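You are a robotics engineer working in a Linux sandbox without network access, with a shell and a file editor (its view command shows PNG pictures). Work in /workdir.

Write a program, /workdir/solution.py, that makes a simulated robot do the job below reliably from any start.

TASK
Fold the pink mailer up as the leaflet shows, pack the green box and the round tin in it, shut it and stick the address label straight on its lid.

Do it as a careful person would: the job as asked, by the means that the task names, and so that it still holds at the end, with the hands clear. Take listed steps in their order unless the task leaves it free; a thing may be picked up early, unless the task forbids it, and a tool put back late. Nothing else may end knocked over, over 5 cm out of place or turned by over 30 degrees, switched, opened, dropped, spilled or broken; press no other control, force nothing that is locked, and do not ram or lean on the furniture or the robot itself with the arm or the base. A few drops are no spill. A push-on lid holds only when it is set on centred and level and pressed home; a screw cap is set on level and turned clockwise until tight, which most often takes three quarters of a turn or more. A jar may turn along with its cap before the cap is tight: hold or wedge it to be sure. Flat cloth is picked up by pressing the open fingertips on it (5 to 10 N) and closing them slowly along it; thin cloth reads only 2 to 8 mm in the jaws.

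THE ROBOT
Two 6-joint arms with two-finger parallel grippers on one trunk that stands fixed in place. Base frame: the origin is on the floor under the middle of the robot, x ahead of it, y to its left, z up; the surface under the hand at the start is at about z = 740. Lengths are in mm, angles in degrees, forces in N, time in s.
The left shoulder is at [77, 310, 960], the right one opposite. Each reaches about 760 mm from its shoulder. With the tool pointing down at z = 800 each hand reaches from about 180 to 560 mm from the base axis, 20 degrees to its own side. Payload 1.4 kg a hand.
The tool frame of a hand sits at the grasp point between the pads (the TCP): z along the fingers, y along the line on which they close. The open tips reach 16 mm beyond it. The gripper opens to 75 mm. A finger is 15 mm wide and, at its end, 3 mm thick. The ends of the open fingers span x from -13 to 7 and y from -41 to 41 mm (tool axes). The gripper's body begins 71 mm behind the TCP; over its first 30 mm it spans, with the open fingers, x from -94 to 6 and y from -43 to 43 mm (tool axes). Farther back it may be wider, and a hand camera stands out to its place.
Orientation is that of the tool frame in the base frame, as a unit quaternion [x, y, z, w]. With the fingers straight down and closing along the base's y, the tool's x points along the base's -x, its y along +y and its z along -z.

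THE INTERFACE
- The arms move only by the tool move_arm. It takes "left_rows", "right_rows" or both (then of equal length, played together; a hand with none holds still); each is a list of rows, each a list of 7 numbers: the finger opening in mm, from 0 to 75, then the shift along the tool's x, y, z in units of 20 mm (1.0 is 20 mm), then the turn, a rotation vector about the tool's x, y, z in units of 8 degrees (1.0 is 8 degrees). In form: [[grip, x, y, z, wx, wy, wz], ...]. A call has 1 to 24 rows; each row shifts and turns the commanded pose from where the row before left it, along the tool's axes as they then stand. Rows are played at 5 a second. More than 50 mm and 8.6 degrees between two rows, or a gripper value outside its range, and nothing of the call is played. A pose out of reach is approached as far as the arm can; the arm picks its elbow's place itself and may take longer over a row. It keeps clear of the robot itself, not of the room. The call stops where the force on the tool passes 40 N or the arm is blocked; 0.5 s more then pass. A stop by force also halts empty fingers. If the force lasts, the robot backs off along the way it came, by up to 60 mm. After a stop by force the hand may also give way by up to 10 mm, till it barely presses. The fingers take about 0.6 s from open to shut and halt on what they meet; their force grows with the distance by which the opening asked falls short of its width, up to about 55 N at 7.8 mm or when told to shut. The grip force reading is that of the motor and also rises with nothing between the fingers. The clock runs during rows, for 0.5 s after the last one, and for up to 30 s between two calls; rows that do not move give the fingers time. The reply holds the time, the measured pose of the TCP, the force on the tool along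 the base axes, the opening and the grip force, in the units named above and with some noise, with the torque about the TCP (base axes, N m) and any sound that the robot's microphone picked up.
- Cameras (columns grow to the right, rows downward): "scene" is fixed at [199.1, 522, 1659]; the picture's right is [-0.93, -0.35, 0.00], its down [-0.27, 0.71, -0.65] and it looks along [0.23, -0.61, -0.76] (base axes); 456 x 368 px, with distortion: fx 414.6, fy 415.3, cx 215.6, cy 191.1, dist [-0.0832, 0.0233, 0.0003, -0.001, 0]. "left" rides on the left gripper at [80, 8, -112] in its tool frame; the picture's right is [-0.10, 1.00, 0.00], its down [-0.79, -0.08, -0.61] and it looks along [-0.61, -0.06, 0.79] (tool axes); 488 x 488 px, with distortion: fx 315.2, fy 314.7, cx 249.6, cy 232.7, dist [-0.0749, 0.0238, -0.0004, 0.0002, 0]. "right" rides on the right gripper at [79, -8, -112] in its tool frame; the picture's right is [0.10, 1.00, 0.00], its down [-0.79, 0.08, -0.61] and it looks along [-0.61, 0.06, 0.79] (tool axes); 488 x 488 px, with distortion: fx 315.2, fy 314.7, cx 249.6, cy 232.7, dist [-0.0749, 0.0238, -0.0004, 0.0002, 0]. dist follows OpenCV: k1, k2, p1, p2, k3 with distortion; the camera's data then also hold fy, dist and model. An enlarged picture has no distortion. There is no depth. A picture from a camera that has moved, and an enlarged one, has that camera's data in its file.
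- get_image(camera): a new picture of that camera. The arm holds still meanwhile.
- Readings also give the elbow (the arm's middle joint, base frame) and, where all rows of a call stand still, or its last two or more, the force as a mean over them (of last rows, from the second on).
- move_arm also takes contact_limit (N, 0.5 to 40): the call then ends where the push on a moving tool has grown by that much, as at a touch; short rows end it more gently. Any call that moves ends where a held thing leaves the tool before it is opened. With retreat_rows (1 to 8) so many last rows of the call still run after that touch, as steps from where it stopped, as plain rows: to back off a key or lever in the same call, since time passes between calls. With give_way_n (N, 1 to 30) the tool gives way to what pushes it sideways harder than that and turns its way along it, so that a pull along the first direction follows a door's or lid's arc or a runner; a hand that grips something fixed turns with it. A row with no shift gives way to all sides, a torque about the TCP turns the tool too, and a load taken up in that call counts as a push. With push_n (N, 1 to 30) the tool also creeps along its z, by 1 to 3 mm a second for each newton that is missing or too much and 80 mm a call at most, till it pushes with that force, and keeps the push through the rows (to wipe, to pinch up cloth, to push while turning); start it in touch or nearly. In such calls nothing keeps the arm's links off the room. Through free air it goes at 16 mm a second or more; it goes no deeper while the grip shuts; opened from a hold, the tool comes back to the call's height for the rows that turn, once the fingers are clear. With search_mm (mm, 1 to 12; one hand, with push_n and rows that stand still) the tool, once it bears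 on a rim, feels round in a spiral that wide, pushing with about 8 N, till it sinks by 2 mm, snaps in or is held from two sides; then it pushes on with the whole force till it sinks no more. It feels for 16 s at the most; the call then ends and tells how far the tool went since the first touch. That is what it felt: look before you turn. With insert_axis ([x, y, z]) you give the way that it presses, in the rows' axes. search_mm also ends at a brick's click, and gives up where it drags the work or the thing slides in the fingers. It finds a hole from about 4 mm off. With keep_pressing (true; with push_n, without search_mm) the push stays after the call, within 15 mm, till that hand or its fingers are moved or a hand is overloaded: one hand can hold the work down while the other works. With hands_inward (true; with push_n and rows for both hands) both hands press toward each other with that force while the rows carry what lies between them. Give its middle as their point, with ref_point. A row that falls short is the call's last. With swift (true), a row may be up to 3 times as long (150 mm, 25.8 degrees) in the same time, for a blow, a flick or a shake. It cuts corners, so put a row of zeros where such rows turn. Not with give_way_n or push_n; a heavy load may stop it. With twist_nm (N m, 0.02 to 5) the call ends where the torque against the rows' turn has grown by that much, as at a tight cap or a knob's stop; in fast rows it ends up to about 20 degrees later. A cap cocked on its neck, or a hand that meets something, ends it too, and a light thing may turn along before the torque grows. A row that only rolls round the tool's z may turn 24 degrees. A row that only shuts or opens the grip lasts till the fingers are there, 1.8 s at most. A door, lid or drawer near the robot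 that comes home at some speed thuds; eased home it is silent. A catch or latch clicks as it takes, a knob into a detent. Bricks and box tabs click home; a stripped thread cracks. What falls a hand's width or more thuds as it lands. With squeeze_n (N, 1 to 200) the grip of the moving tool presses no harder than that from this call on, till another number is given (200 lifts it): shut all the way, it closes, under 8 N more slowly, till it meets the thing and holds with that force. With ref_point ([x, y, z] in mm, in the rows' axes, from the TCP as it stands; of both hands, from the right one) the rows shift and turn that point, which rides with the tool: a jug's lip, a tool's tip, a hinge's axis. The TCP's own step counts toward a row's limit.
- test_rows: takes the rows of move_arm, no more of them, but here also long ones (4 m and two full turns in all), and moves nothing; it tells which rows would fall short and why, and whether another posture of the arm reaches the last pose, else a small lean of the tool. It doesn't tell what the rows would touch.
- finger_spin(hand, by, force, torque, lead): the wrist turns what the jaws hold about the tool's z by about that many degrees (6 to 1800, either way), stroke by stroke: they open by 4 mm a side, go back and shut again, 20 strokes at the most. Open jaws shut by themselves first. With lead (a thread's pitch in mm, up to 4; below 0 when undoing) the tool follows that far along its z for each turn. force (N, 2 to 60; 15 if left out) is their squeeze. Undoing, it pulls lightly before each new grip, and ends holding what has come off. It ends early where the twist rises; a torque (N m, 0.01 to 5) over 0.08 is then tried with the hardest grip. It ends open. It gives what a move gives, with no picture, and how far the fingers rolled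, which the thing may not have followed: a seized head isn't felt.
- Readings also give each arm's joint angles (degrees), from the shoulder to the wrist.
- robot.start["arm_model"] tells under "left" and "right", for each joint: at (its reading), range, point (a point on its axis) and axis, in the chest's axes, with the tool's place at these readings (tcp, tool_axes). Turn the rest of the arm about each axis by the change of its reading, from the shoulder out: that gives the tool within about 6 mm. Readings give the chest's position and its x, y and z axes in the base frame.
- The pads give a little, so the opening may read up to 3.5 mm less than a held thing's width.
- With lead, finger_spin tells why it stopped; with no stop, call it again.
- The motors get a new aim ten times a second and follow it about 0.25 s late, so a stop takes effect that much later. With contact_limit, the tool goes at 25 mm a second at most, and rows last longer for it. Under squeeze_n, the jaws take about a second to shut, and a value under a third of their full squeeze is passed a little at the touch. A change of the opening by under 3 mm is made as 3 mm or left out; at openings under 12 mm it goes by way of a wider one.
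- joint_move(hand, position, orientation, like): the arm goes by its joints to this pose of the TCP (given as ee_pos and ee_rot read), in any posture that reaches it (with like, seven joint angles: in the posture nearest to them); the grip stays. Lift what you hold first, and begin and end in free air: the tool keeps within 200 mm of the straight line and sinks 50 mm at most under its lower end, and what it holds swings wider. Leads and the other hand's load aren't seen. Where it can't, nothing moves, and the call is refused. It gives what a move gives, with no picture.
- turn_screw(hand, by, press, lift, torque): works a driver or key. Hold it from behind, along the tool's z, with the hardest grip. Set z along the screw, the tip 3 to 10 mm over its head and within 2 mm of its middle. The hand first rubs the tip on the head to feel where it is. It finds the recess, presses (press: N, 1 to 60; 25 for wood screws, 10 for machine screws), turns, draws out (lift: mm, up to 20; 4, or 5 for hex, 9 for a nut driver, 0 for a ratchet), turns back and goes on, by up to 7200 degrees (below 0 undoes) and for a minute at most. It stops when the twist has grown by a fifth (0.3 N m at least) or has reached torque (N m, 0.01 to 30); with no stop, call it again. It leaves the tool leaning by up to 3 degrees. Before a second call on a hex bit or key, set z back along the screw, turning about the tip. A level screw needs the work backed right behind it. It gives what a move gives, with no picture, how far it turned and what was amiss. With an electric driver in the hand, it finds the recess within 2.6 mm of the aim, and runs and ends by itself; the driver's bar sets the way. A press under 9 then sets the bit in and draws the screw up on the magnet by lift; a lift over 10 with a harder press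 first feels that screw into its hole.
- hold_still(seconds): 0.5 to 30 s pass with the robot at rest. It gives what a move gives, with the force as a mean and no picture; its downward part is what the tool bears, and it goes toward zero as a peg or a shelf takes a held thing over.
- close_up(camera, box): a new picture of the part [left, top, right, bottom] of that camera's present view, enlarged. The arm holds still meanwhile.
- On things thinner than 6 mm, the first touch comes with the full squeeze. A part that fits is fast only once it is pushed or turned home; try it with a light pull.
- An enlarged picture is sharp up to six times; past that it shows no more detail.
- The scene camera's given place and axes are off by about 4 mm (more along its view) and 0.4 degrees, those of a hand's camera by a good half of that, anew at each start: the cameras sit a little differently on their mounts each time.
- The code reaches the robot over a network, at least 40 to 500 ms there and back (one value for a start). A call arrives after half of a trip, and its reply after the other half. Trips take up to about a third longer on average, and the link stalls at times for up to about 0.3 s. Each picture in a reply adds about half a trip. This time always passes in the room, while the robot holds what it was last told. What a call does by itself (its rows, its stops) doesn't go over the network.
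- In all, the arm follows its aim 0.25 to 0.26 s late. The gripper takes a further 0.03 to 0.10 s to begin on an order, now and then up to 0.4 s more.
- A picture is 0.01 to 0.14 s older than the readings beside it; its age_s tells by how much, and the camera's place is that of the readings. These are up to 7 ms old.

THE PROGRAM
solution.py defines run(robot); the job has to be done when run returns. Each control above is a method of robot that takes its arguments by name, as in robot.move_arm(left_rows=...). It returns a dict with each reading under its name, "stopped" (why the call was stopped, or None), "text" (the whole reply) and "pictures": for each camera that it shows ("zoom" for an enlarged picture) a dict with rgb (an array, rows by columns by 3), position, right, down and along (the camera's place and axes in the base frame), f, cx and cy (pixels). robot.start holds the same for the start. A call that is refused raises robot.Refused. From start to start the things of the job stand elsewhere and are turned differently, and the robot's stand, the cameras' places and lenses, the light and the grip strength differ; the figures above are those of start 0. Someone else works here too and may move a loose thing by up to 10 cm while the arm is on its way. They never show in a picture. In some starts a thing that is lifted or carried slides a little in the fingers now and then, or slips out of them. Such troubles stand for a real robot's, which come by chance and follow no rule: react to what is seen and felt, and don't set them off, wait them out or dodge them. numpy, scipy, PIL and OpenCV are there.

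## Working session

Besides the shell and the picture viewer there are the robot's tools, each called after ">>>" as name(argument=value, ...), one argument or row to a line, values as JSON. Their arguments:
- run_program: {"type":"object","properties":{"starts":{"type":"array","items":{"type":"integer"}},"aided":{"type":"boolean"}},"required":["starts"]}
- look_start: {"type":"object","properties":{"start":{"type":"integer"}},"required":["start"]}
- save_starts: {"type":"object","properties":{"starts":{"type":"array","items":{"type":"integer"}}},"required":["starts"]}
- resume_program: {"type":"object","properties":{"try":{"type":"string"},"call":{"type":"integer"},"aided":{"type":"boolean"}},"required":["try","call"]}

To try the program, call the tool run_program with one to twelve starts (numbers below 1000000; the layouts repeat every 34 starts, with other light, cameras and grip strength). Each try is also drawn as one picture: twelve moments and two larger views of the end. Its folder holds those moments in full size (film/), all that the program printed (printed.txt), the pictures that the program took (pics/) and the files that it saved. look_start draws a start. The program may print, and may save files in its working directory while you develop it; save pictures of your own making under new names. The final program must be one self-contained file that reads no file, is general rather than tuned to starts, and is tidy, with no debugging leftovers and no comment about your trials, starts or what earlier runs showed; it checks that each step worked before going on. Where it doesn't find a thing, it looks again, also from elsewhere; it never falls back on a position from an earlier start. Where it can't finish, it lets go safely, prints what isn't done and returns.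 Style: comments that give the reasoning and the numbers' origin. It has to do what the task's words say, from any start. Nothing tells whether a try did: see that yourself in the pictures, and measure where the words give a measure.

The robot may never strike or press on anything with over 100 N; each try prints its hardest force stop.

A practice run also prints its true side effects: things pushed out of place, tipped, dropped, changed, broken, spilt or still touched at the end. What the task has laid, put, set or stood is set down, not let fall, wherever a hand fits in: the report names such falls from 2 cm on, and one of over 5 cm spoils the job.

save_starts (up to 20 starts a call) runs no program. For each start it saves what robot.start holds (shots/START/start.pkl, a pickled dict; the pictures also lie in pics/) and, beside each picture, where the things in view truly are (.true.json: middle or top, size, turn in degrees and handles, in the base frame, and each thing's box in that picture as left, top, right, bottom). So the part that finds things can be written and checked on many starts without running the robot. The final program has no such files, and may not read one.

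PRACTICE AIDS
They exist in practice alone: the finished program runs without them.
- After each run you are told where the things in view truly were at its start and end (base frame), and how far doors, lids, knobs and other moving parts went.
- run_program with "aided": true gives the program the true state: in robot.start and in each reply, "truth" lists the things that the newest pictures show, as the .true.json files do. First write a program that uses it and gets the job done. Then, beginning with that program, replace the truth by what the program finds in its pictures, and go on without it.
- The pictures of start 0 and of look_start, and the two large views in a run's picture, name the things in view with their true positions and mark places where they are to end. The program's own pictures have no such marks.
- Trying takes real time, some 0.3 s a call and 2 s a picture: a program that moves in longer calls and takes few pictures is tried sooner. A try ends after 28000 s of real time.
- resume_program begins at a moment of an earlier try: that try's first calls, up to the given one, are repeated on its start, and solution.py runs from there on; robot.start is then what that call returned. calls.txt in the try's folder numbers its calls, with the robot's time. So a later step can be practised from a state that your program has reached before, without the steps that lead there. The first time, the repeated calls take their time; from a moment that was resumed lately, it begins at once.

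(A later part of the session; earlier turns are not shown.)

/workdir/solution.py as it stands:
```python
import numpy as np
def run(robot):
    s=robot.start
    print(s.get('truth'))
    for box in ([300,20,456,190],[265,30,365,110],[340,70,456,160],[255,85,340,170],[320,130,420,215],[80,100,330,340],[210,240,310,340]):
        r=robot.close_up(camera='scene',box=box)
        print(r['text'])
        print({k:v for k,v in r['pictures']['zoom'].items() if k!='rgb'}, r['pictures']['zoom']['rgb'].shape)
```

>>> run_program(
  starts=[10],
  aided=true,
)

```text
start 10: the program ran to its end; ended at 3 s after 7 calls; force stops 0; side effects: none; picture: runs/003_start10/film.png
truly, at the start (base frame, mm): pink mailer middle [318.0, -14.0, 741.0], turned -61.0 degrees; green box middle [331.0, 224.0, 749.0], turned 104.0 degrees; pink mailer inside top [322.0, -13.0, 743.0], turned -61.0 degrees; round tin middle [469.0, 269.0, 748.0], turned 65.0 degrees; address label middle [389.0, -299.0, 815.0], turned -103.0 degrees; pink mailer left lid wing middle [416.0, 151.0, 741.0], turned to 0.0 degrees (shut 90.0, open 0.0); pink mailer left back ear middle [338.0, 120.0, 741.0], turned to 0.0 degrees (shut 90.0, open 0.0); earth block middle [430.0, 358.0, 760.0], turned -90.0 degrees; pink mailer left inner wall middle [231.0, 145.0, 741.0], turned to 0.0 degrees (shut 90.0, open 0.0); pink mailer front wall middle [246.0, -54.0, 741.0], turned to 0.0 degrees (shut 90.0, open 0.0); pink mailer left wall top middle [247.0, 117.0, 741.0], turned to 0.0 degrees (shut 90.0, open 0.0); pink mailer left outer wall middle [262.0, 89.0, 741.0], turned to -0.0 degrees (shut 90.0, open 0.0); pink mailer right front ear middle [299.0, -149.0, 741.0], turned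 to -0.0 degrees (shut 90.0, open 0.0); pink mailer lid middle [463.0, 64.0, 741.0], turned to -0.0 degrees (shut 90.0, open 0.0); pink mailer back wall middle [391.0, 25.0, 741.0], turned to -0.0 degrees (shut 90.0, open 0.0); pink mailer right outer wall middle [375.0, -118.0, 741.0], turned to -0.0 degrees (shut 90.0, open 0.0)
truly, at the end (base frame, mm): pink mailer middle [318.0, -14.0, 741.0], turned -61.0 degrees; green box middle [331.0, 224.0, 749.0], turned 104.0 degrees; pink mailer inside top [322.0, -13.0, 743.0], turned -61.0 degrees; round tin middle [469.0, 269.0, 748.0], turned 65.0 degrees; address label middle [389.0, -299.0, 815.0], turned -103.0 degrees; pink mailer left lid wing middle [416.0, 151.0, 741.0], turned to 0.0 degrees (shut 90.0, open 0.0); pink mailer left back ear middle [338.0, 120.0, 741.0], turned to 0.0 degrees (shut 90.0, open 0.0); earth block middle [430.0, 358.0, 760.0], turned -90.0 degrees; pink mailer left inner wall middle [231.0, 145.0, 741.0], turned to 0.0 degrees (shut 90.0, open 0.0); pink mailer front wall middle [246.0, -54.0, 741.0], turned to 0.0 degrees (shut 90.0, open 0.0); pink mailer left wall top middle [247.0, 117.0, 741.0], turned to 0.0 degrees (shut 90.0, open 0.0); pink mailer left outer wall middle [262.0, 89.0, 741.0], turned to -0.0 degrees (shut 90.0, open 0.0); pink mailer right front ear middle [299.0, -149.0, 741.0], turned to -0.0 degrees (shut 90.0, open 0.0); pink mailer lid middle [463.0, 64.0, 741.0], turned to -0.0 degrees (shut 90.0, open 0.0); pink mailer back wall middle [391.0, 25.0, 741.0], turned to -0.0 degrees (shut 90.0, open 0.0); pink mailer right outer wall middle [375.0, -118.0, 741.0], turned to -0.0 degrees (shut 90.0, open 0.0)
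truly, parts that move: pink mailer left lid wing turns from 90 (shut) to 0 (open) degrees: 0 at the start, 0 to 0 on the way, 0 at the end; pink mailer left back ear turns from 90 (shut) to 0 (open) degrees: 0 at the start, 0 to 0 on the way, 0 at the end; pink mailer left inner wall turns from 90 (shut) to 0 (open) degrees: 0 at the start, 0 to 0 on the way, 0 at the end; pink mailer front wall turns from 90 (shut) to 0 (open) degrees: 0 at the start, 0 to 0 on the way, 0 at the end; pink mailer left wall top turns from 90 (shut) to 0 (open) degrees: 0 at the start, 0 to 0 on the way, 0 at the end; pink mailer left outer wall turns from 90 (shut) to 0 (open) degrees: -0 at the start, -0 to -0 on the way, -0 at the end; pink mailer right front ear turns from 90 (shut) to 0 (open) degrees: -0 at the start, -0 to -0 on the way, -0 at the end; pink mailer lid turns from 90 (shut) to 0 (open) degrees: -0 at the start, -0 to -0 on the way, -0 at the end
 39.0, 741.0], 'now': -0.0, 'shut_open': [90.0, 0.0]}, {'name': 'pink mailer back wall', 'centre': [391.0, 25.0, 741.0], 'moves': 'turns', 'axis': [0.48, -0.88, 0.0], 'pivot': [366.0, 11.0, 741.0], 'now': -0.0, 'shut_open': [90.0, 0.0]}, {'name': 'pink mailer right outer wall', 'centre': [375.0, -118.0, 741.0], 'moves': 'turns', 'axis': [-0.88, -0.48, 0.0], 'pivot': [361.0, -92.0, 741.0], 'now': -0.0, 'shut_open': [90.0, 0.0]}]
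2.13 times; it has an f, cx and cy of its own
{'position': array([ 116. , -586.4, 1501.7]), 'right': array([ 0.8343, -0.5514,  0.    ]), 'down': array([-0.4124, -0.624 , -0.6637]), 'along': array([ 0.3659,  0.5537, -0.748 ]), 'f': 1018.3, 'cx': -74.9, 'cy': 374.8, 'age_s': 0.066} (373, 456, 3)
4.44 times; it has an f, cx and cy of its own
{'position': array([ 116. , -586.4, 1501.7]), 'right': array([ 0.8343, -0.5514,  0.    ]), 'down': array([-0.4124, -0.624 , -0.6637]), 'along': array([ 0.3659,  0.5537, -0.748 ]), 'f': 2128.7, 'cx': -220.5, 'cy': 730.6, 'age_s': 0.094} (373, 456, 3)
3.74 times; it has an f, cx and cy of its own
{'position': array([ 116. , -586.4, 1501.7]), 'right': array([ 0.8343, -0.5514,  0.    ]), 'down': array([-0.4124, -0.624 , -0.6637]), 'along': array([ 0.3659,  0.5537, -0.748 ]), 'f': 1793.7, 'cx': -468.9, 'cy': 477.3, 'age_s': 0.065} (373, 456, 3)
4.34 times; it has an f, cx and cy of its own
{'position': array([ 116. , -586.4, 1501.7]), 'right': array([ 0.8343, -0.5514,  0.    ]), 'down': array([-0.4124, -0.624 , -0.6637]), 'along': array([ 0.3659,  0.5537, -0.748 ]), 'f': 2077.2, 'cx': -130.2, 'cy': 463.9, 'age_s': 0.073} (373, 456, 3)
4.32 times; it has an f, cx and cy of its own
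{'position': array([ 116. , -586.4, 1501.7]), 'right': array([ 0.8343, -0.5514,  0.    ]), 'down': array([-0.4124, -0.624 , -0.6637]), 'along': array([ 0.3659,  0.5537, -0.748 ]), 'f': 2068.7, 'cx': -447.8, 'cy': 268.0, 'age_s': 0.114} (373, 456, 3)
1.54 times; it has an f, cx and cy of its own
{'position': array([ 116. , -586.4, 1501.7]), 'right': array([ 0.8343, -0.5514,  0.    ]), 'down': array([-0.4124, -0.624 , -0.6637]), 'along': array([ 0.3659,  0.5537, -0.748 ]), 'f': 735.9, 'cx': 244.3, 'cy': 140.9, 'age_s': 0.088} (373, 456, 3)
3.67 times; it has an f, cx and cy of its own
{'position': array([ 116. , -586.4, 1501.7]), 'right': array([ 0.8343, -0.5514,  0.    ]), 'down': array([-0.4124, -0.624 , -0.6637]), 'along': array([ 0.3659,  0.5537, -0.748 ]), 'f': 1758.6, 'cx': 62.9, 'cy': -179.6, 'age_s': 0.106} (373, 456, 3)
```

```bash
cd /workdir; ls -R runs; cat runs/003_start10/calls.txt; python3 -c "
import cv2,glob,numpy as np
fs=sorted(glob.glob('runs/003_start10/pics/*zoom.png'))
ims=[cv2.resize(cv2.imread(f),None,fx=2,fy=2,interpolation=cv2.INTER_CUBIC) for f in fs]
cv2.imwrite('tmp/a.png',np.vstack([np.hstack(ims[1:3]),np.hstack(ims[3:5])]))
cv2.imwrite('tmp/b.png',np.hstack(ims[5:7]))
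"
```

```text
runs:
003_start10

runs/003_start10:
calls.txt
film
film.png
pics
printed.txt
solution.py

runs/003_start10/film:
00_0s.png
01_0s.png
02_0s.png
03_0s.png
04_0s.png
05_0s.png
06_3s.png
07_3s.png
08_3s.png
09_3s.png
10_3s.png
11_3s.png

runs/003_start10/pics:
000_left.json
000_left.png
000_right.json
000_right.png
000_scene.json
000_scene.png
001_zoom.json
001_zoom.png
002_zoom.json
002_zoom.png
003_zoom.json
003_zoom.png
004_zoom.json
004_zoom.png
005_zoom.json
005_zoom.png
006_zoom.json
006_zoom.png
007_zoom.json
007_zoom.png
1 0.2 s close_up
2 0.6 s close_up
3 1.0 s close_up
4 1.4 s close_up
5 1.9 s close_up
6 2.5 s close_up
7 2.9 s close_up
```

View /workdir/tmp/a.png

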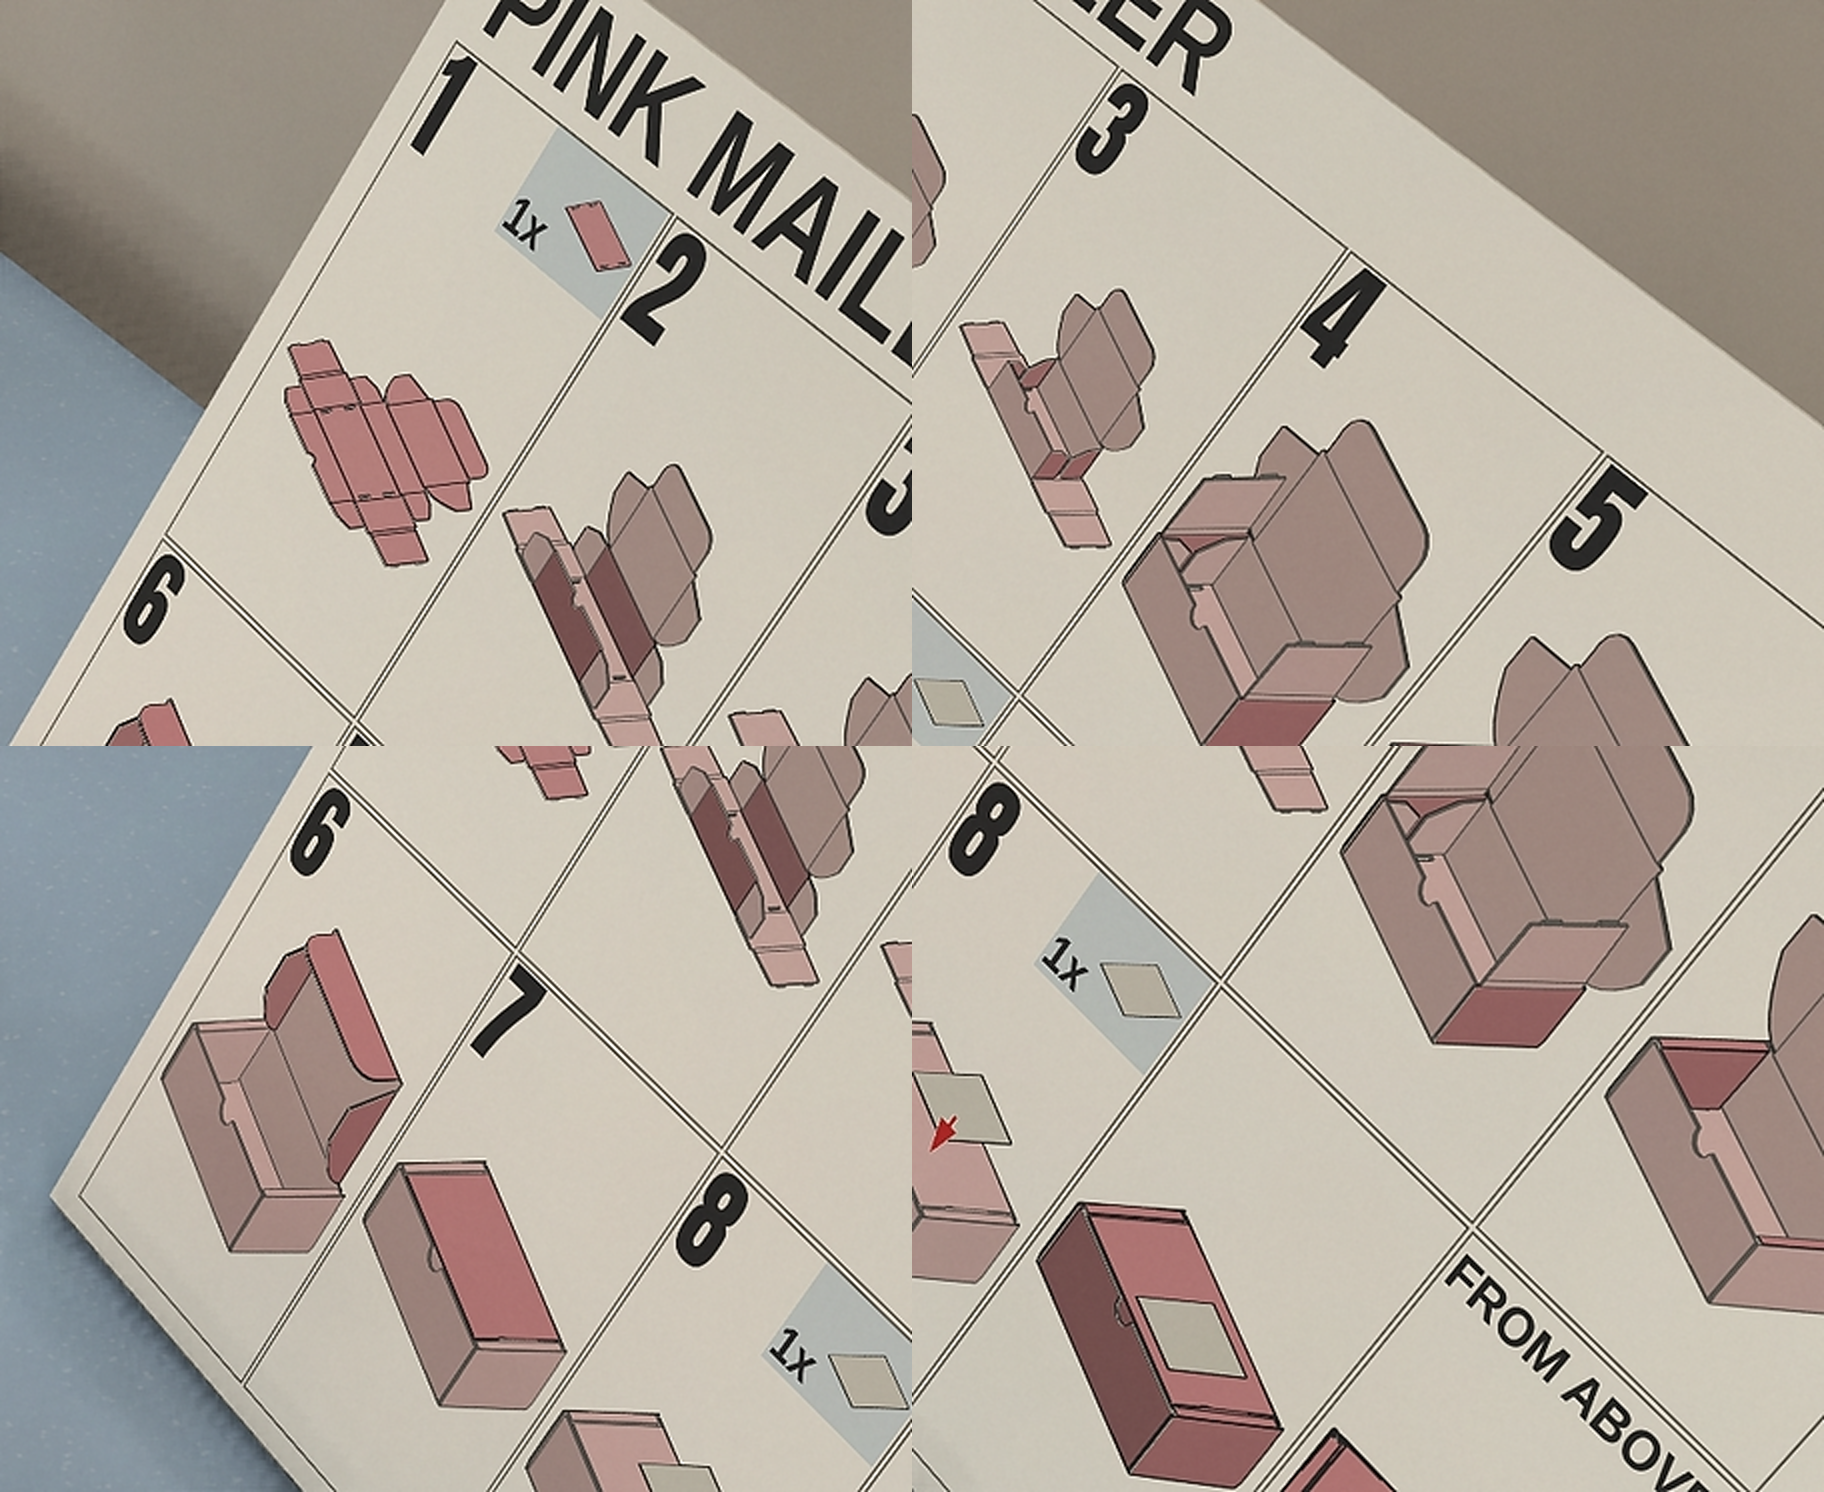

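View /workdir/tmp/b.png

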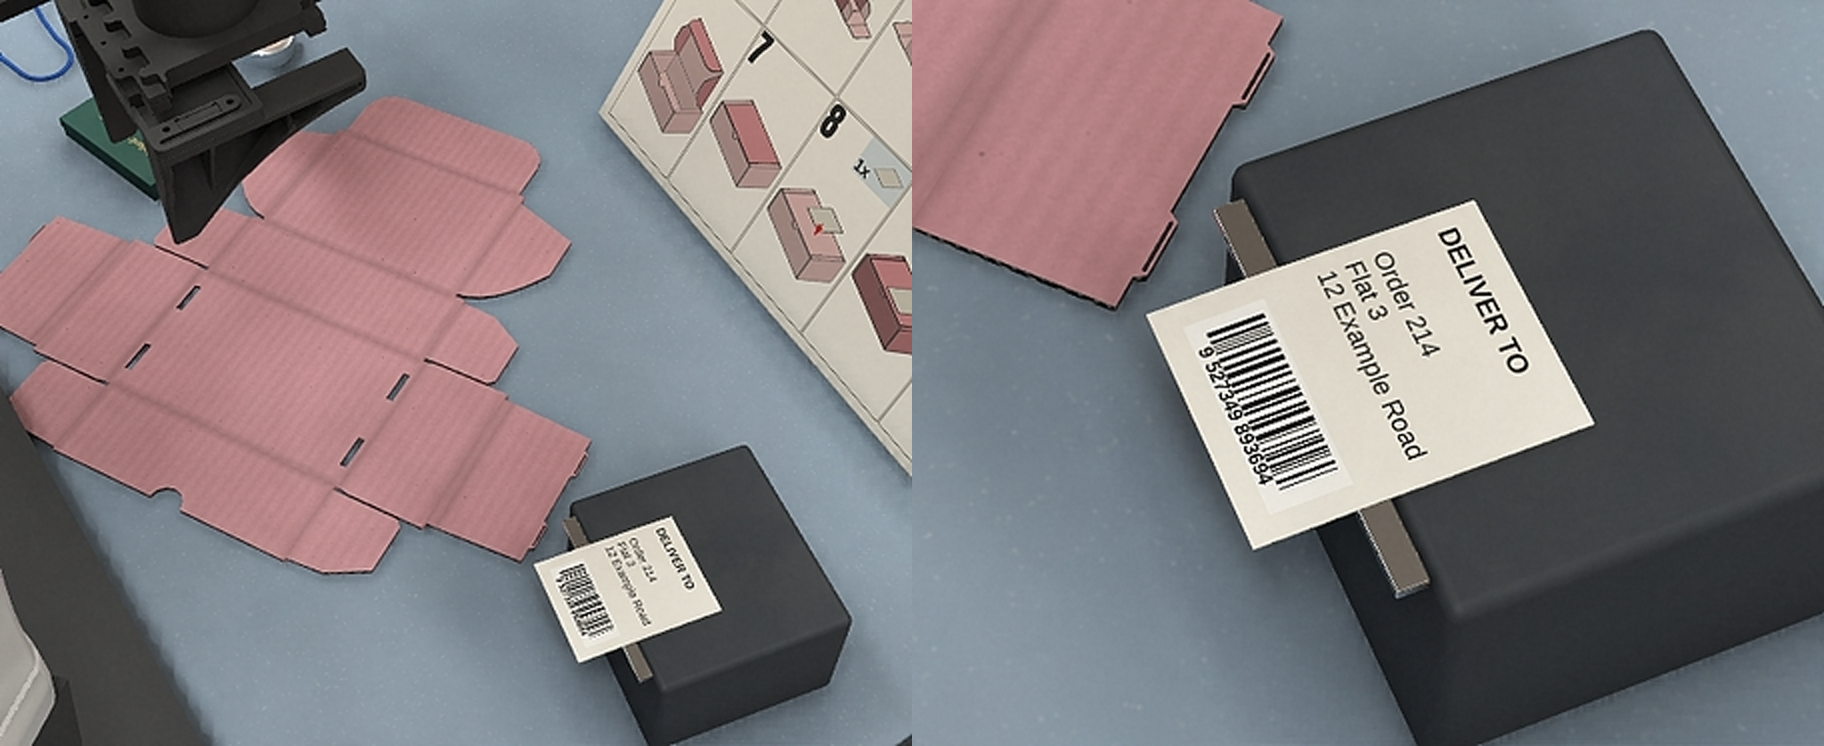

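```bash
cd /workdir; cat > tmp/geo.py <<'E'
import json,pickle,numpy as np,collections
D=collections.defaultdict(list)
for i in range(34):
    T={}
    for c in ['scene','left','right']:
        for t in json.load(open(f'shots/{i}/pics/000_{c}.true.json'))['things']:
            T[t['name']]=t
    m=T['pink mailer']; 
    # frame: u = toward lid, v = to the left
    a=np.radians(m['yaw']+90)
    R=np.array([[np.cos(a),-np.sin(a),0],[np.sin(a),np.cos(a),0],[0,0,1]])
    o=np.array(m['centre']); o[2]=740
    for n,t in T.items():
        if n.startswith('pink mailer ') and 'pivot' in t:
            h=R.T@(np.array(t['handles'][0])-o) if 'handles' in t else np.full(3,np.nan)
            D[n].append(np.r_[R.T@(np.array(t['centre'])-o),R.T@(np.array(t['pivot'])-o),R.T@np.array(t['axis']),h,t['shut_open']])
        if n=='pink mailer inside': D[n].append(R.T@(np.array(t['top'])-o))
        if n=='label feeder':
            l=T['address label']; print(i,t,l['centre'],l['yaw'])
np.set_printoptions(precision=1,suppress=True,linewidth=200)
for n in sorted(D): print(n.ljust(30),len(D[n]),np.mean(D[n],0))
E
python3 tmp/geo.py; cat runs/003_start10/printed.txt | head -c 2500
```

```text
25 {'name': 'label feeder', 'centre': [476.0, -221.0, 777.0], 'size': [120.0, 118.0, 75.0], 'yaw': -115.0, 'tilt': 0, 'foot_top_z': [740.0, 815.0], 'box': [42, 153, 186, 275]} [437.0, -203.0, 815.0] -115.0
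pink mailer back wall          23 [83.2 -0.3  1.  54.  -0.3  1.  -0.  -1.   0.   nan  nan  nan 90.   0. ]
pink mailer front wall         23 [-82.5   0.    1.  -53.9   0.    1.   -0.    1.    0.    nan   nan   nan  90.    0. ]
pink mailer inside             34 [ 4.  -0.1  3. ]
pink mailer left back ear      15 [ 81.9 108.5   1.   83.8  84.8   1.    1.    0.    0.   78.1 126.8   1.   90.    0. ]
pink mailer left front ear     16 [-81.5 108.7   1.  -83.5  85.    1.    1.    0.    0.  -77.5 127.    1.   90.    0. ]
pink mailer left inner wall    23 [  0.3 181.6   1.    0.4 153.1   1.    1.   -0.    0.    0.5 202.3   1.   90.    0. ]
pink mailer left lid wing      8 [165.3  97.8   1.  163.   76.5   1.    1.   -0.    0.  176.4 117.4   1.   90.    0. ]
pink mailer left outer wall    22 [  0.1 117.5   1.    0.1  88.3   1.    1.    0.    0.    nan   nan   nan  90.    0. ]
pink mailer left wall top      22 [  0.3 149.8   1.    0.3 146.3   1.    1.   -0.    0.    nan   nan   nan  90.    0. ]
pink mailer lid                10 [164.3  -0.4   1.  112.   -0.5   1.   -0.   -1.    0.    nan   nan   nan  90.    0. ]
pink mailer right back ear     28 [  81.6 -108.7    1.    83.7  -85.     1.    -1.     0.     0.    77.7 -127.     1.    90.     0. ]
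pink mailer right front ear    28 [ -81.8 -108.5    1.   -83.8  -84.8    1.    -1.     0.     0.   -77.8 -126.9    1.    90.     0. ]
pink mailer right inner wall   30 [   0.  -181.7    1.     0.  -153.1    1.    -1.    -0.     0.     0.  -202.4    1.    90.     0. ]
pink mailer right lid wing     8 [ 164.9  -98.5    1.   162.7  -77.2    1.    -1.     0.     0.   176.1 -118.3    1.    90.     0. ]
pink mailer right outer wall   34 [   0.  -117.5    1.     0.   -88.4    1.    -1.     0.     0.     nan    nan    nan   90.     0. ]
pink mailer right wall top     31 [  -0.1 -149.8    1.    -0.1 -146.4    1.    -1.    -0.     0.     nan    nan    nan   90.     0. ]
pink mailer tuck flap          1 [242.   -2.5   1.  216.   -1.7   1.   -0.   -1.    0.  259.   -2.3   1.   90.    0. ]
[{'name': 'pink mailer', 'centre': [318.0, -14.0, 741.0], 'size': [176.0, 108.0, 3.0], 'yaw': -61.0, 'tilt': 0, 'foot_top_z': [740.0, 743.0]}, {'name': 'green box', 'centre': [331.0, 224.0, 749.0], 'size': [107.0, 42.0, 18.0], 'yaw': 104.0, 'tilt': 0, 'foot_top_z': [740.0, 758.0]}, {'name': 'pink mailer inside', 'top': [322.0, -13.0, 743.0], 'size': [132.0, 81.0], 'yaw': -61.0}, {'name': 'round tin', 'centre': [469.0, 269.0, 748.0], 'size': [44.0, 44.0, 17.0], 'yaw': 65.0, 'tilt': 0, 'foot_top_z': [740.0, 757.0]}, {'name': 'address label', 'centre': [389.0, -299.0, 815.0], 'size': [60.0, 80.0, 0.0], 'yaw': -103.0, 'tilt': 0, 'foot_top_z': [815.0, 816.0]}, {'name': 'pink mailer left lid wing', 'centre': [416.0, 151.0, 741.0], 'handles': [[416.0, 173.0, 741.0]], 'moves': 'turns', 'axis': [0.88, 0.48, 0.0], 'pivot': [424.0, 131.0, 741.0], 'now': 0.0, 'shut_open': [90.0, 0.0]}, {'name': 'pink mailer left back ear', 'centre': [338.0, 120.0, 741.0], 'handles': [[326.0, 134.0, 741.0]], 'moves': 'turns', 'axis':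 [0.88, 0.48, 0.0], 'pivot': [351.0, 100.0, 741.0], 'now': 0.0, 'shut_open': [90.0, 0.0]}, {'name': 'earth block', 'centre': [430.0, 358.0, 760.0], 'size': [72.0, 110.0, 40.0], 'yaw': -90.0, 'tilt': 0, 'foot_top_z': [740.0, 780.0]}, {'name': 'pink mailer left inner wall', 'centre': [231.0, 145.0, 741.0], 'handles': [[222.0, 163.0, 741.0]], 'moves': 'turns', 'axis': [0.88, 0.48, 0.0], 'pivot': [245.0, 120.0, 741.0], 'now': 0.0, 'shut_open': [90.0, 0.0]}, {'name': 'pink mailer front wall', 'centre': [246.0, -54.0, 741.0], 'moves': 'turns', 'axis': [-0.48, 0.88, 0.0], 'pivot': [271.0, -40.0, 741.0], 'now': 0.0, 'shut_open': [90.0, 0.0]}, {'name': 'pink mailer left wall top', 'centre': [247.0, 117.0, 741.0], 'moves': 'turns', 'axis': [0.88, 0.48, 0.0], 'pivot': [248.0, 114.0, 741.0], 'now': 0.0, 'shut_open': [90.0, 0.0]}, {'name': 'pink mailer left outer wall', 'centre': [262.0, 89.0, 741.0], 'moves': 'turns', 'axis': [0.88, 0.48, 0.0], 'pivot': [276.0, 63.0, 741.0], 'now': -0.0, 'shut_open': [90.0, 0.0]}, {'name': 'pink mailer right front ear', 'centre': [299.0, -149.0, 741.0], 'handles': [[311.0, -163.0, 741.0]], 'moves': 'turns', 'axis': [-0.88, -0.48, 0.0], 'pivot': [285.0, -129.0, 741.0], 'now': -0.0, 'shut_open': [90.0, 0.0]}, {'name': 'pink mailer lid', 'centre': [463.0, 64.0, 741.0], 'moves': 'turns', 'axis': [0.48, -0.88, 0.0], 'pivot': [417.0, 39.0, 741.0], 'now': -0.0, 'shut_open': [90.0, 0.0]}, {'name': 'pink mailer back wall', 'centre': [391.0, 25.
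```

View /workdir/runs/003_start10/film.png

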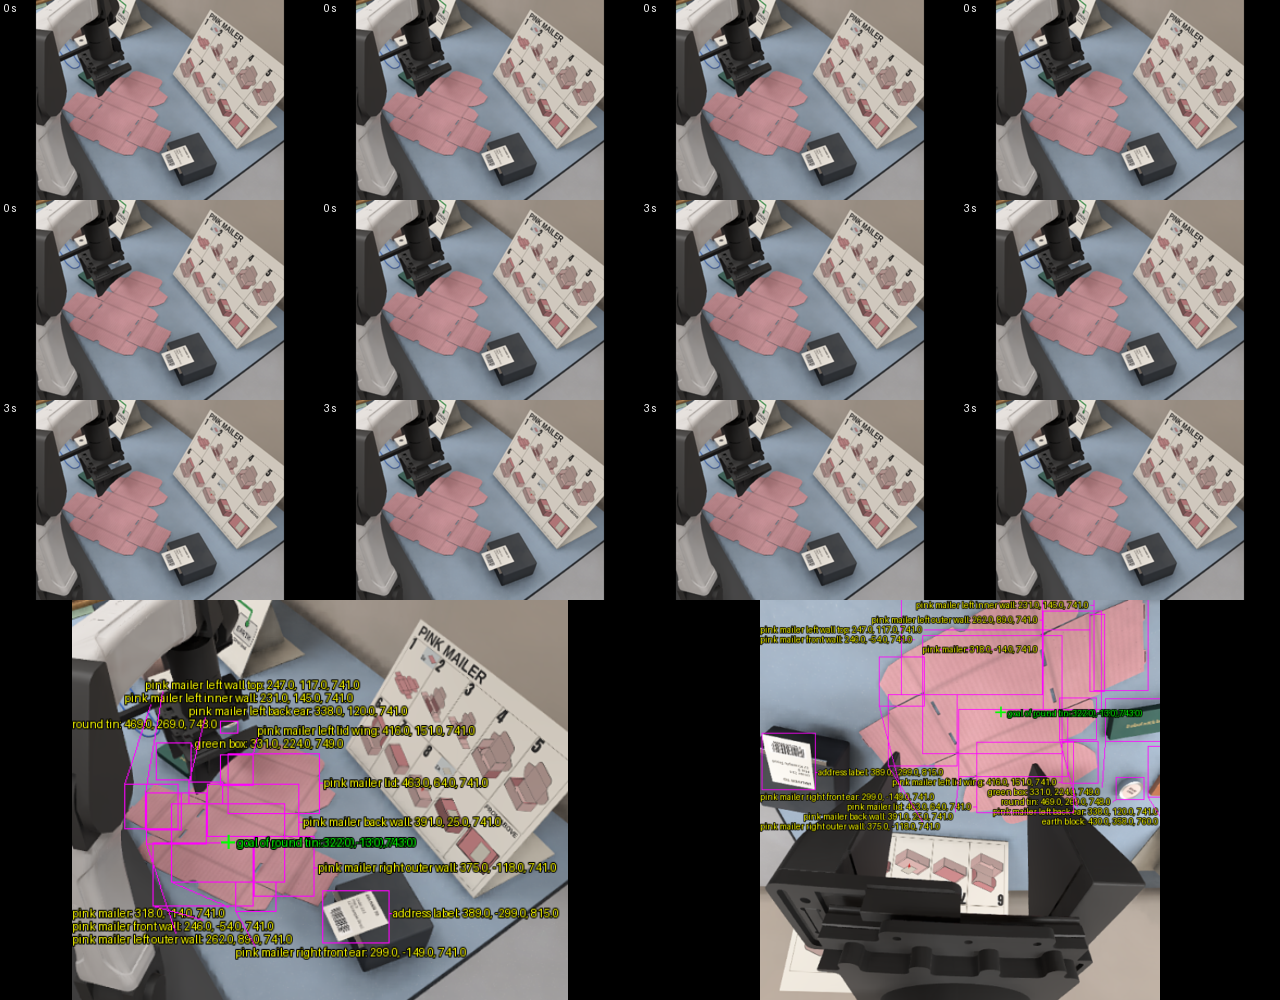

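```bash
cd /workdir; mkdir -p dev; cat > dev/base0.py <<'E'
import numpy as np, cv2, pickle, time
from scipy.spatial.transform import Rotation as Rot
np.set_printoptions(precision=1,suppress=True,linewidth=200)
DOWN=np.array([[-1.,0,0],[0,1,0],[0,0,-1]])
def rz(a): return Rot.from_euler('z',a,degrees=True).as_matrix()
def ry(a): return Rot.from_euler('y',a,degrees=True).as_matrix()
def rx(a): return Rot.from_euler('x',a,degrees=True).as_matrix()
class B:
    def __init__(s,robot):
        s.r=robot; s.last=robot.start; s.log=[]
        s.cmd={h:s.pose(h) for h in('left','right')}
        s.grip={h:s.last[h+'_width'] for h in('left','right')}
    def pose(s,h): return np.array(s.last[h+'_ee_pos'],float),Rot.from_quat(s.last[h+'_ee_rot']).as_matrix()
    def rows(s,h,p,R,g,n):
        p0,R0=s.cmd[h]; w=Rot.from_matrix(R0.T@R).as_rotvec(); out=[]
        Rk=R0
        for k in range(n):
            out.append([g,*(Rk.T@(p-p0)/n/20),*(np.degrees(w)/n/8)])
            Rk=Rk@Rot.from_rotvec(w/n).as_matrix()
        return out
    def go(s,step=35,**t):
        kw={k:t.pop(k) for k in list(t) if k not in('left','right')}
        n=1
        for h,(p,R,g) in t.items():
            p0,R0=s.cmd[h]
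            n=max(n,int(np.ceil(np.linalg.norm(np.array(p)-p0)/step)),int(np.ceil(np.degrees(Rot.from_matrix(R0.T@R).magnitude())/8)))
        rows={h+'_rows':s.rows(h,np.array(p,float),R,g,n) for h,(p,R,g) in t.items()}
        s.last=s.r.move_arm(**rows,**kw)
        for h,(p,R,g) in t.items():
            s.cmd[h]=(np.array(p,float),R); q,Q=s.pose(h)
            print(h,'cmd',np.array(p),'err',q-p,np.degrees(Rot.from_matrix(Q@R.T).as_rotvec()),'F',s.last[h+'_contact_force'],'J',s.last[h+'_joint angles'],s.last['stopped'],s.last['t'],list(s.last.get('pictures',{})))
        return s.last
    def pic(s,c,box=None):
        r=s.r.get_image(camera=c) if box is None else s.r.close_up(camera=c,box=box)
        s.log.append(dict(cam=c,box=box,read={k:v for k,v in s.last.items() if k!='pictures'},pic=r['pictures'][c if box is None else 'zoom'],cmd=dict(s.cmd)))
        return r
    def save(s): pickle.dump(s.log,open('log.pkl','wb'))
E
cat dev/base0.py > solution.py; cat >> solution.py <<'E'
def run(robot):
    b=B(robot)
    import os; print(os.getcwd(), os.listdir('.'))
    r=b.go(left=([300,380,1000],DOWN,75),right=([300,-380,1000],DOWN,75))
    print(r['text'])
    r=b.pic('scene'); print(r['text'], r.keys())
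    for i in range(3):
        r=b.go(left=([300,380,1000],DOWN,75),right=([300,-380,1000],DOWN,75))
    b.pic('scene',[130,110,330,320])
    for box in ([130,110,240,220],[220,110,330,220],[130,210,240,320],[220,210,330,320]): b.pic('scene',box)
    # right hand looks straight down on the blank
    for p,R in (([380,-40,900],ry(35)@DOWN),([400,-40,950],ry(25)@DOWN),([330,-100,900],rz(30)@ry(15)@DOWN),([330,-40,850],DOWN),([300,-40,850],rz(60)@DOWN),([300,-40,850],rz(60)@ry(-30)@DOWN),([300,-100,850],rz(90)@ry(-45)@DOWN)):
        b.go(right=(p,R,75)); b.pic('right')
    b.go(right=([330,-60,950],DOWN,75))
    b.go(left=([330,130,950],rz(90)@ry(-10)@DOWN,75)); b.pic('left')
    b.go(left=([330,130,950],rz(-90)@ry(-10)@DOWN,75)); b.pic('left')
    b.save()
E
```

```text
(no output)
```

>>> run_program(
  starts=[14],
  aided=true,
)

```text
start 14: the program ran to its end; ended at 30 s after 29 calls; force stops 0; side effects: none; picture: runs/004_start14/film.png
truly, at the start (base frame, mm): pink mailer middle [321.0, -39.0, 741.0], turned -86.0 degrees; green box middle [362.0, 203.0, 749.0], turned -12.0 degrees; pink mailer inside top [325.0, -39.0, 743.0], turned -86.0 degrees; round tin middle [467.0, 218.0, 748.0], turned 32.0 degrees; address label middle [453.0, -302.0, 815.0], turned -99.0 degrees; pink mailer right outer wall middle [330.0, -156.0, 741.0], turned to -0.0 degrees (shut 90.0, open 0.0); pink mailer right wall top middle [332.0, -189.0, 741.0], turned to 0.0 degrees (shut 90.0, open 0.0); pink mailer right front ear middle [248.0, -154.0, 741.0], turned to -0.0 degrees (shut 90.0, open 0.0); pink mailer front wall middle [238.0, -46.0, 741.0], turned to 0.0 degrees (shut 90.0, open 0.0); pink mailer right back ear middle [410.0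, -141.0, 741.0], turned to 0.0 degrees (shut 90.0, open 0.0); pink mailer right inner wall middle [335.0, -220.0, 741.0], turned to 0.0 degrees (shut 90.0, open 0.0); pink mailer back wall middle [404.0, -33.0, 741.0], turned to -0.0 degrees (shut 90.0, open 0.0); pink mailer right lid wing middle [493.0, -125.0, 741.0], turned to 0.0 degrees (shut 90.0, open 0.0); green lead middle [285.0, 428.0, 743.0]; pink mailer left outer wall middle [312.0, 78.0, 741.0], turned to -0.0 degrees (shut 90.0, open 0.0); pink mailer lid middle [485.0, -27.0, 741.0], turned to -0.0 degrees (shut 90.0, open 0.0)
truly, at the end (base frame, mm): pink mailer middle [321.0, -39.0, 741.0], turned -86.0 degrees; green box middle [362.0, 203.0, 749.0], turned -12.0 degrees; pink mailer inside top [325.0, -39.0, 743.0], turned -86.0 degrees; address label middle [453.0, -302.0, 815.0], turned -99.0 degrees; pink mailer left inner wall middle [307.0, 142.0, 741.0], turned to 0.0 degrees (shut 90.0, open 0.0); pink mailer left wall top middle [309.0, 110.0, 741.0], turned to 0.0 degrees (shut 90.0, open 0.0); pink mailer left outer wall middle [312.0, 78.0, 741.0], turned to -0.0 degrees (shut 90.0, open 0.0); pink mailer right inner wall middle [335.0, -220.0, 741.0], turned to 0.0 degrees (shut 90.0, open 0.0); pink mailer right wall top middle [332.0, -189.0, 741.0], turned to 0.0 degrees (shut 90.0, open 0.0); pink mailer right front ear middle [248.0, -154.0, 741.0], turned to -0.0 degrees (shut 90.0, open 0.0); pink mailer left back ear middle [394.0, 75.0, 741.0], turned to 0.0 degrees (shut 90.0, open 0.0); pink mailer right outer wall middle [330.0, -156.0, 741.0], turned to -0.0 degrees (shut 90.0, open 0.0); pink mailer left front ear middle [231.0, 63.0, 741.0], turned to -0.0 degrees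 (shut 90.0, open 0.0); pink mailer left lid wing middle [478.0, 71.0, 741.0], turned to 0.0 degrees (shut 90.0, open 0.0); pink mailer right back ear middle [410.0, -141.0, 741.0], turned to 0.0 degrees (shut 90.0, open 0.0); pink mailer back wall middle [404.0, -33.0, 741.0], turned to -0.0 degrees (shut 90.0, open 0.0)
truly, parts that move: pink mailer right outer wall turns from 90 (shut) to 0 (open) degrees: -0 at the start, -0 to -0 on the way, -0 at the end; pink mailer right wall top turns from 90 (shut) to 0 (open) degrees: 0 at the start, 0 to 0 on the way, 0 at the end; pink mailer right front ear turns from 90 (shut) to 0 (open) degrees: -0 at the start, -0 to -0 on the way, -0 at the end; pink mailer front wall turns from 90 (shut) to 0 (open) degrees: 0 at the start, 0 to 0 on the way, 0 at the end; pink mailer right back ear turns from 90 (shut) to 0 (open) degrees: 0 at the start, 0 to 0 on the way, 0 at the end; pink mailer right inner wall turns from 90 (shut) to 0 (open) degrees: 0 at the start, 0 to 0 on the way, 0 at the end; pink mailer back wall turns from 90 (shut) to 0 (open) degrees: -0 at the start, -0 to -0 on the way, -0 at the end; pink mailer right lid wing turns from 90 (shut) to 0 (open) degrees: 0 at the start, 0 to 0 on the way, 0 at the end
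[140.0, -100.0]
chest position: [0.1, -0.2, 960.0]
chest axes: [[1.0, 0.0, 0.0], [0.0, 1.0, 0.0], [0.0, 0.0, 1.0]]
taken dict_keys(['stopped', 'text', 'taken', 'truth', 'pictures'])
left cmd [ 300  380 1000] err [-0.6  0.6  1.9] [ 0.1 -0.1 -0.1] F [0.5, 0.8, 0.4] J [-15.8, 4.9, 0.0, 94.5, 80.5, 90.0, -15.9] None 3.2 []
right cmd [ 300 -380 1000] err [-3.7 -2.   0.2] [-0.7 -0.2 -0.2] F [-1.1, 1.0, -0.5] J [-16.0, 4.1, 0.0, 95.7, 79.9, 90.6, -15.8] None 3.2 []
left cmd [ 300  380 1000] err [-0.6  0.5  1.9] [ 0.1 -0.1 -0.1] F [-0.6, 0.3, 0.2] J [-15.8, 4.9, 0.0, 94.5, 80.5, 90.0, -15.9] None 4.0 []
right cmd [ 300 -380 1000] err [-3.7 -2.   0.2] [-0.7 -0.2 -0.2] F [-1.0, 0.8, -1.1] J [-16.0, 4.1, 0.0, 95.7, 79.9, 90.6, -15.8] None 4.0 []
left cmd [ 300  380 1000] err [-0.6  0.5  1.9] [ 0.1 -0.1 -0.1] F [-0.5, -0.6, 1.5] J [-15.8, 4.9, 0.0, 94.5, 80.5, 90.0, -15.9] None 4.9 []
right cmd [ 300 -380 1000] err [-3.7 -2.   0.2] [-0.7 -0.2 -0.2] F [-1.3, 1.0, -0.3] J [-16.0, 4.2, 0.0, 95.7, 79.9, 90.6, -15.8] None 4.9 []
right cmd [380 -40 900] err [ -39.7 -165.4   45.8] [  0.1 -17.8   0.2] F [-3.7, -1.8, -0.5] J [14.3, 30.5, 0.0, 79.0, 87.3, 85.9, 13.5] None 7.7 []
right cmd [400 -40 950] err [ -59.3 -164.2   19.3] [  0.3 -12.4  -0.1] F [1.1, 0.6, 0.4] J [14.8, 26.0, 0.0, 78.5, 87.7, 86.5, 14.4] None 9.0 []
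right cmd [ 330 -100  900] err [ -47.5 -162.6    4. ] [  0.3 -12.4  -0.5] F [6.2, 1.6, 1.4] J [16.6, 4.3, 0.0, 118.7, 59.6, 96.5, -11.9] None 10.6 []
right cmd [330 -40 850] err [ -35.7 -165.6    5.2] [  0.3 -12.5  -0.2] F [3.6, 0.7, 1.0] J [21.1, 0.9, 0.0, 132.4, 34.9, 94.1, 20.9] None 12.4 []
right cmd [300 -40 850] err [ -34.2 -165.3   -0.5] [  0.3 -12.5  -0.4] F [-0.3, -1.8, -0.5] J [34.5, -3.2, 0.0, 139.0, 33.6, 96.7, -25.8] None 14.9 []
right cmd [300 -40 850] err [ -33.3 -163.8    1. ] [  0.1 -12.6  -0.1] F [2.8, 3.0, 1.6] J [21.0, -27.7, 0.0, 161.3, 11.1, 75.6, -37.3] None 16.5 []
right cmd [ 300 -100  850] err [ -36.8 -164.1   -1. ] [ -0.2 -12.5   0.1] F [-2.7, 4.2, -1.1] J [-16.4, -8.0, 0.0, 149.2, 43.1, 44.0, -113.4] None 18.3 []
right cmd [330 -60 950] err [ -57.4 -165.8    3.7] [  0.3 -12.7   0.1] F [-0.7, -0.6, -1.3] J [18.5, -12.4, 0.0, 120.7, 59.4, 93.6, 18.0] None 21.7 []
left cmd [330 130 950] err [-0.3  3.3  0.2] [-0.6  0.  -2. ] F [-1.6, 2.4, -2.0] J [29.1, 9.6, 0.0, 99.9, 74.8, 98.4, 117.4] None 24.7 []
left cmd [330 130 950] err [ 0.9  5.9 -0.1] [-0.1 -0.  -1.5] F [-0.1, 1.2, -0.3] J [33.4, 10.0, 0.0, 99.4, 65.3, 81.5, -57.7] None 30.1 []
```

```bash
cd /workdir; ls runs/004_start14 runs/004_start14/pics | head -20; head -c 2500 runs/004_start14/printed.txt; cat runs/004_start14/calls.txt
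```

```text
runs/004_start14:
calls.txt
film
film.png
log.pkl
pics
printed.txt
solution.py

runs/004_start14/pics:
000_left.json
000_left.png
000_right.json
000_right.png
000_scene.json
000_scene.png
002_scene.json
002_scene.png
006_zoom.json
006_zoom.png
/workdir/runs/004_start14 ['.link', 'solution.py', 'printed.txt', 'pics']
left cmd [ 300  380 1000] err [-0.5  0.5  1.9] [ 0.1 -0.1 -0.1] F [-0.2, 0.2, 0.3] J [-15.8, 4.9, 0.0, 94.5, 80.4, 90.0, -15.9] None 2.2 []
right cmd [ 300 -380 1000] err [-4.1 -1.8  0.2] [-0.7  0.  -0.2] F [-3.5, 1.1, -2.5] J [-16.0, 4.2, 0.0, 95.7, 79.9, 90.7, -15.7] None 2.2 []
t: 2.2
left_ee_pos: [299.5, 380.5, 1001.9]
left_ee_rot: [0.001, 1.0, 0.001, 0.001]
left_contact_force: [-0.2, 0.2, 0.3]
left_wrist_torque: [-0.02, 0.04, -0.03]
left_width: 75.0
left_grip_force: 0.0
left_joint angles: [-15.8, 4.9, 0.0, 94.5, 80.4, 90.0, -15.9]
left_elbow: [101.0, 312.0, 1223.0]
right_ee_pos: [295.9, -381.8, 1000.2]
right_ee_rot: [0.002, 1.0, -0.006, 0.0]
right_contact_force: [-3.5, 1.1, -2.5]
right_wrist_torque: [-0.06, -0.05, 0.0]
right_width: 75.0
right_grip_force: 0.1
right_joint angles: [-16.0, 4.2, 0.0, 95.7, 79.9, 90.7, -15.7]
right_elbow: [98.0, -311.0, 1222.7]
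left joints allow a turn about the tool's z of: [100.0, -140.0]
right joints allow a turn about the tool's z of: [140.0, -100.0]
chest position: [0.1, -0.2, 960.0]
chest axes: [[1.0, 0.0, 0.0], [0.0, 1.0, 0.0], [0.0, 0.0, 1.0]]
taken dict_keys(['stopped', 'text', 'taken', 'truth', 'pictures'])
left cmd [ 300  380 1000] err [-0.6  0.6  1.9] [ 0.1 -0.1 -0.1] F [0.5, 0.8, 0.4] J [-15.8, 4.9, 0.0, 94.5, 80.5, 90.0, -15.9] None 3.2 []
right cmd [ 300 -380 1000] err [-3.7 -2.   0.2] [-0.7 -0.2 -0.2] F [-1.1, 1.0, -0.5] J [-16.0, 4.1, 0.0, 95.7, 79.9, 90.6, -15.8] None 3.2 []
left cmd [ 300  380 1000] err [-0.6  0.5  1.9] [ 0.1 -0.1 -0.1] F [-0.6, 0.3, 0.2] J [-15.8, 4.9, 0.0, 94.5, 80.5, 90.0, -15.9] None 4.0 []
right cmd [ 300 -380 1000] err [-3.7 -2.   0.2] [-0.7 -0.2 -0.2] F [-1.0, 0.8, -1.1] J [-16.0, 4.1, 0.0, 95.7, 79.9, 90.6, -15.8] None 4.0 []
left cmd [ 300  380 1000] err [-0.6  0.5  1.9] [ 0.1 -0.1 -0.1] F [-0.5, -0.6, 1.5] J [-15.8, 4.9, 0.0, 94.5, 80.5, 90.0, -15.9] None 4.9 []
right cmd [ 300 -380 1000] err [-3.7 -2.   0.2] [-0.7 -0.2 -0.2] F [-1.3, 1.0, -0.3] J [-16.0, 4.2, 0.0, 95.7, 79.9, 90.6, -15.8] None 4.9 []
right cmd [380 -40 900] err [ -39.7 -165.4   45.8] [  0.1 -17.8   0.2] F [-3.7, -1.8, -0.5] J [14.3, 30.5, 0.0, 79.0, 87.3, 85.9, 13.5] None 7.7 []
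right cmd [400 -40 950] err [ -59.3 -164.2   19.3] [  0.3 -12.4  -0.1] F [1.1, 0.6, 0.4] J [14.8, 26.0, 0.0, 78.5, 87.7, 86.5, 14.4] None 9.0 []
right cmd [ 330 -100  900] err [ -47.5 -162.6    4. ] [  0.3 -12.4  -0.5] F [6.2, 1.6, 1.4] J [16.6, 4.3, 0.0, 118.7, 51 2.2 s move_arm
2 2.3 s get_image
3 3.2 s move_arm
4 4.0 s move_arm
5 4.9 s move_arm
6 5.1 s close_up
7 5.3 s close_up
8 5.5 s close_up
9 5.7 s close_up
10 5.8 s close_up
11 7.7 s move_arm
12 7.9 s get_image
13 9.0 s move_arm
14 9.1 s get_image
15 10.6 s move_arm
16 10.7 s get_image
17 12.4 s move_arm
18 12.5 s get_image
19 14.9 s move_arm
20 15.0 s get_image
21 16.5 s move_arm
22 16.6 s get_image
23 18.3 s move_arm
24 18.4 s get_image
25 21.7 s move_arm
26 24.7 s move_arm
27 24.8 s get_image
28 30.1 s move_arm
29 30.2 s get_image
```

```bash
cd /workdir; cat > tmp/rect.py <<'E'
import pickle,numpy as np,cv2,json
L=pickle.load(open('runs/004_start14/log.pkl','rb'))
def proj(p,X):
    d=X-p['position']; x=d@p['right']/(d@p['along']); y=d@p['down']/(d@p['along'])
    if 'dist' in p:
        k=p['dist']; r2=x*x+y*y; f=1+k[0]*r2+k[1]*r2*r2
        x,y=x*f+2*k[2]*x*y+k[3]*(r2+2*x*x), y*f+k[2]*(r2+2*y*y)+2*k[3]*x*y
    return p['f']*x+p['cx'],p.get('fy',p['f'])*y+p['cy']
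a=np.radians(4.4); R=np.array([[np.cos(a),-np.sin(a),0],[np.sin(a),np.cos(a),0],[0,0,1]]); o=np.array([321,-39,743.])
S=3
V,U=np.meshgrid(np.arange(230,-230,-1/S),np.arange(290,-130,-1/S))
X=np.stack([U,V,0*U],-1)@R.T+o
out=np.zeros(U.shape+(3,),np.uint8)
for l in L[1:6]:
    p=l['pic']; x,y=proj(p,X)
    im=cv2.remap(p['rgb'],x.astype('f4'),y.astype('f4'),cv2.INTER_CUBIC)
    m=(x>1)&(y>1)&(x<p['rgb'].shape[1]-2)&(y<p['rgb'].shape[0]-2)
    out[m]=im[m]
cv2.imwrite('tmp/rect.png',out[...,::-1])
E
python3 tmp/rect.py
```

```text
(no output)
```

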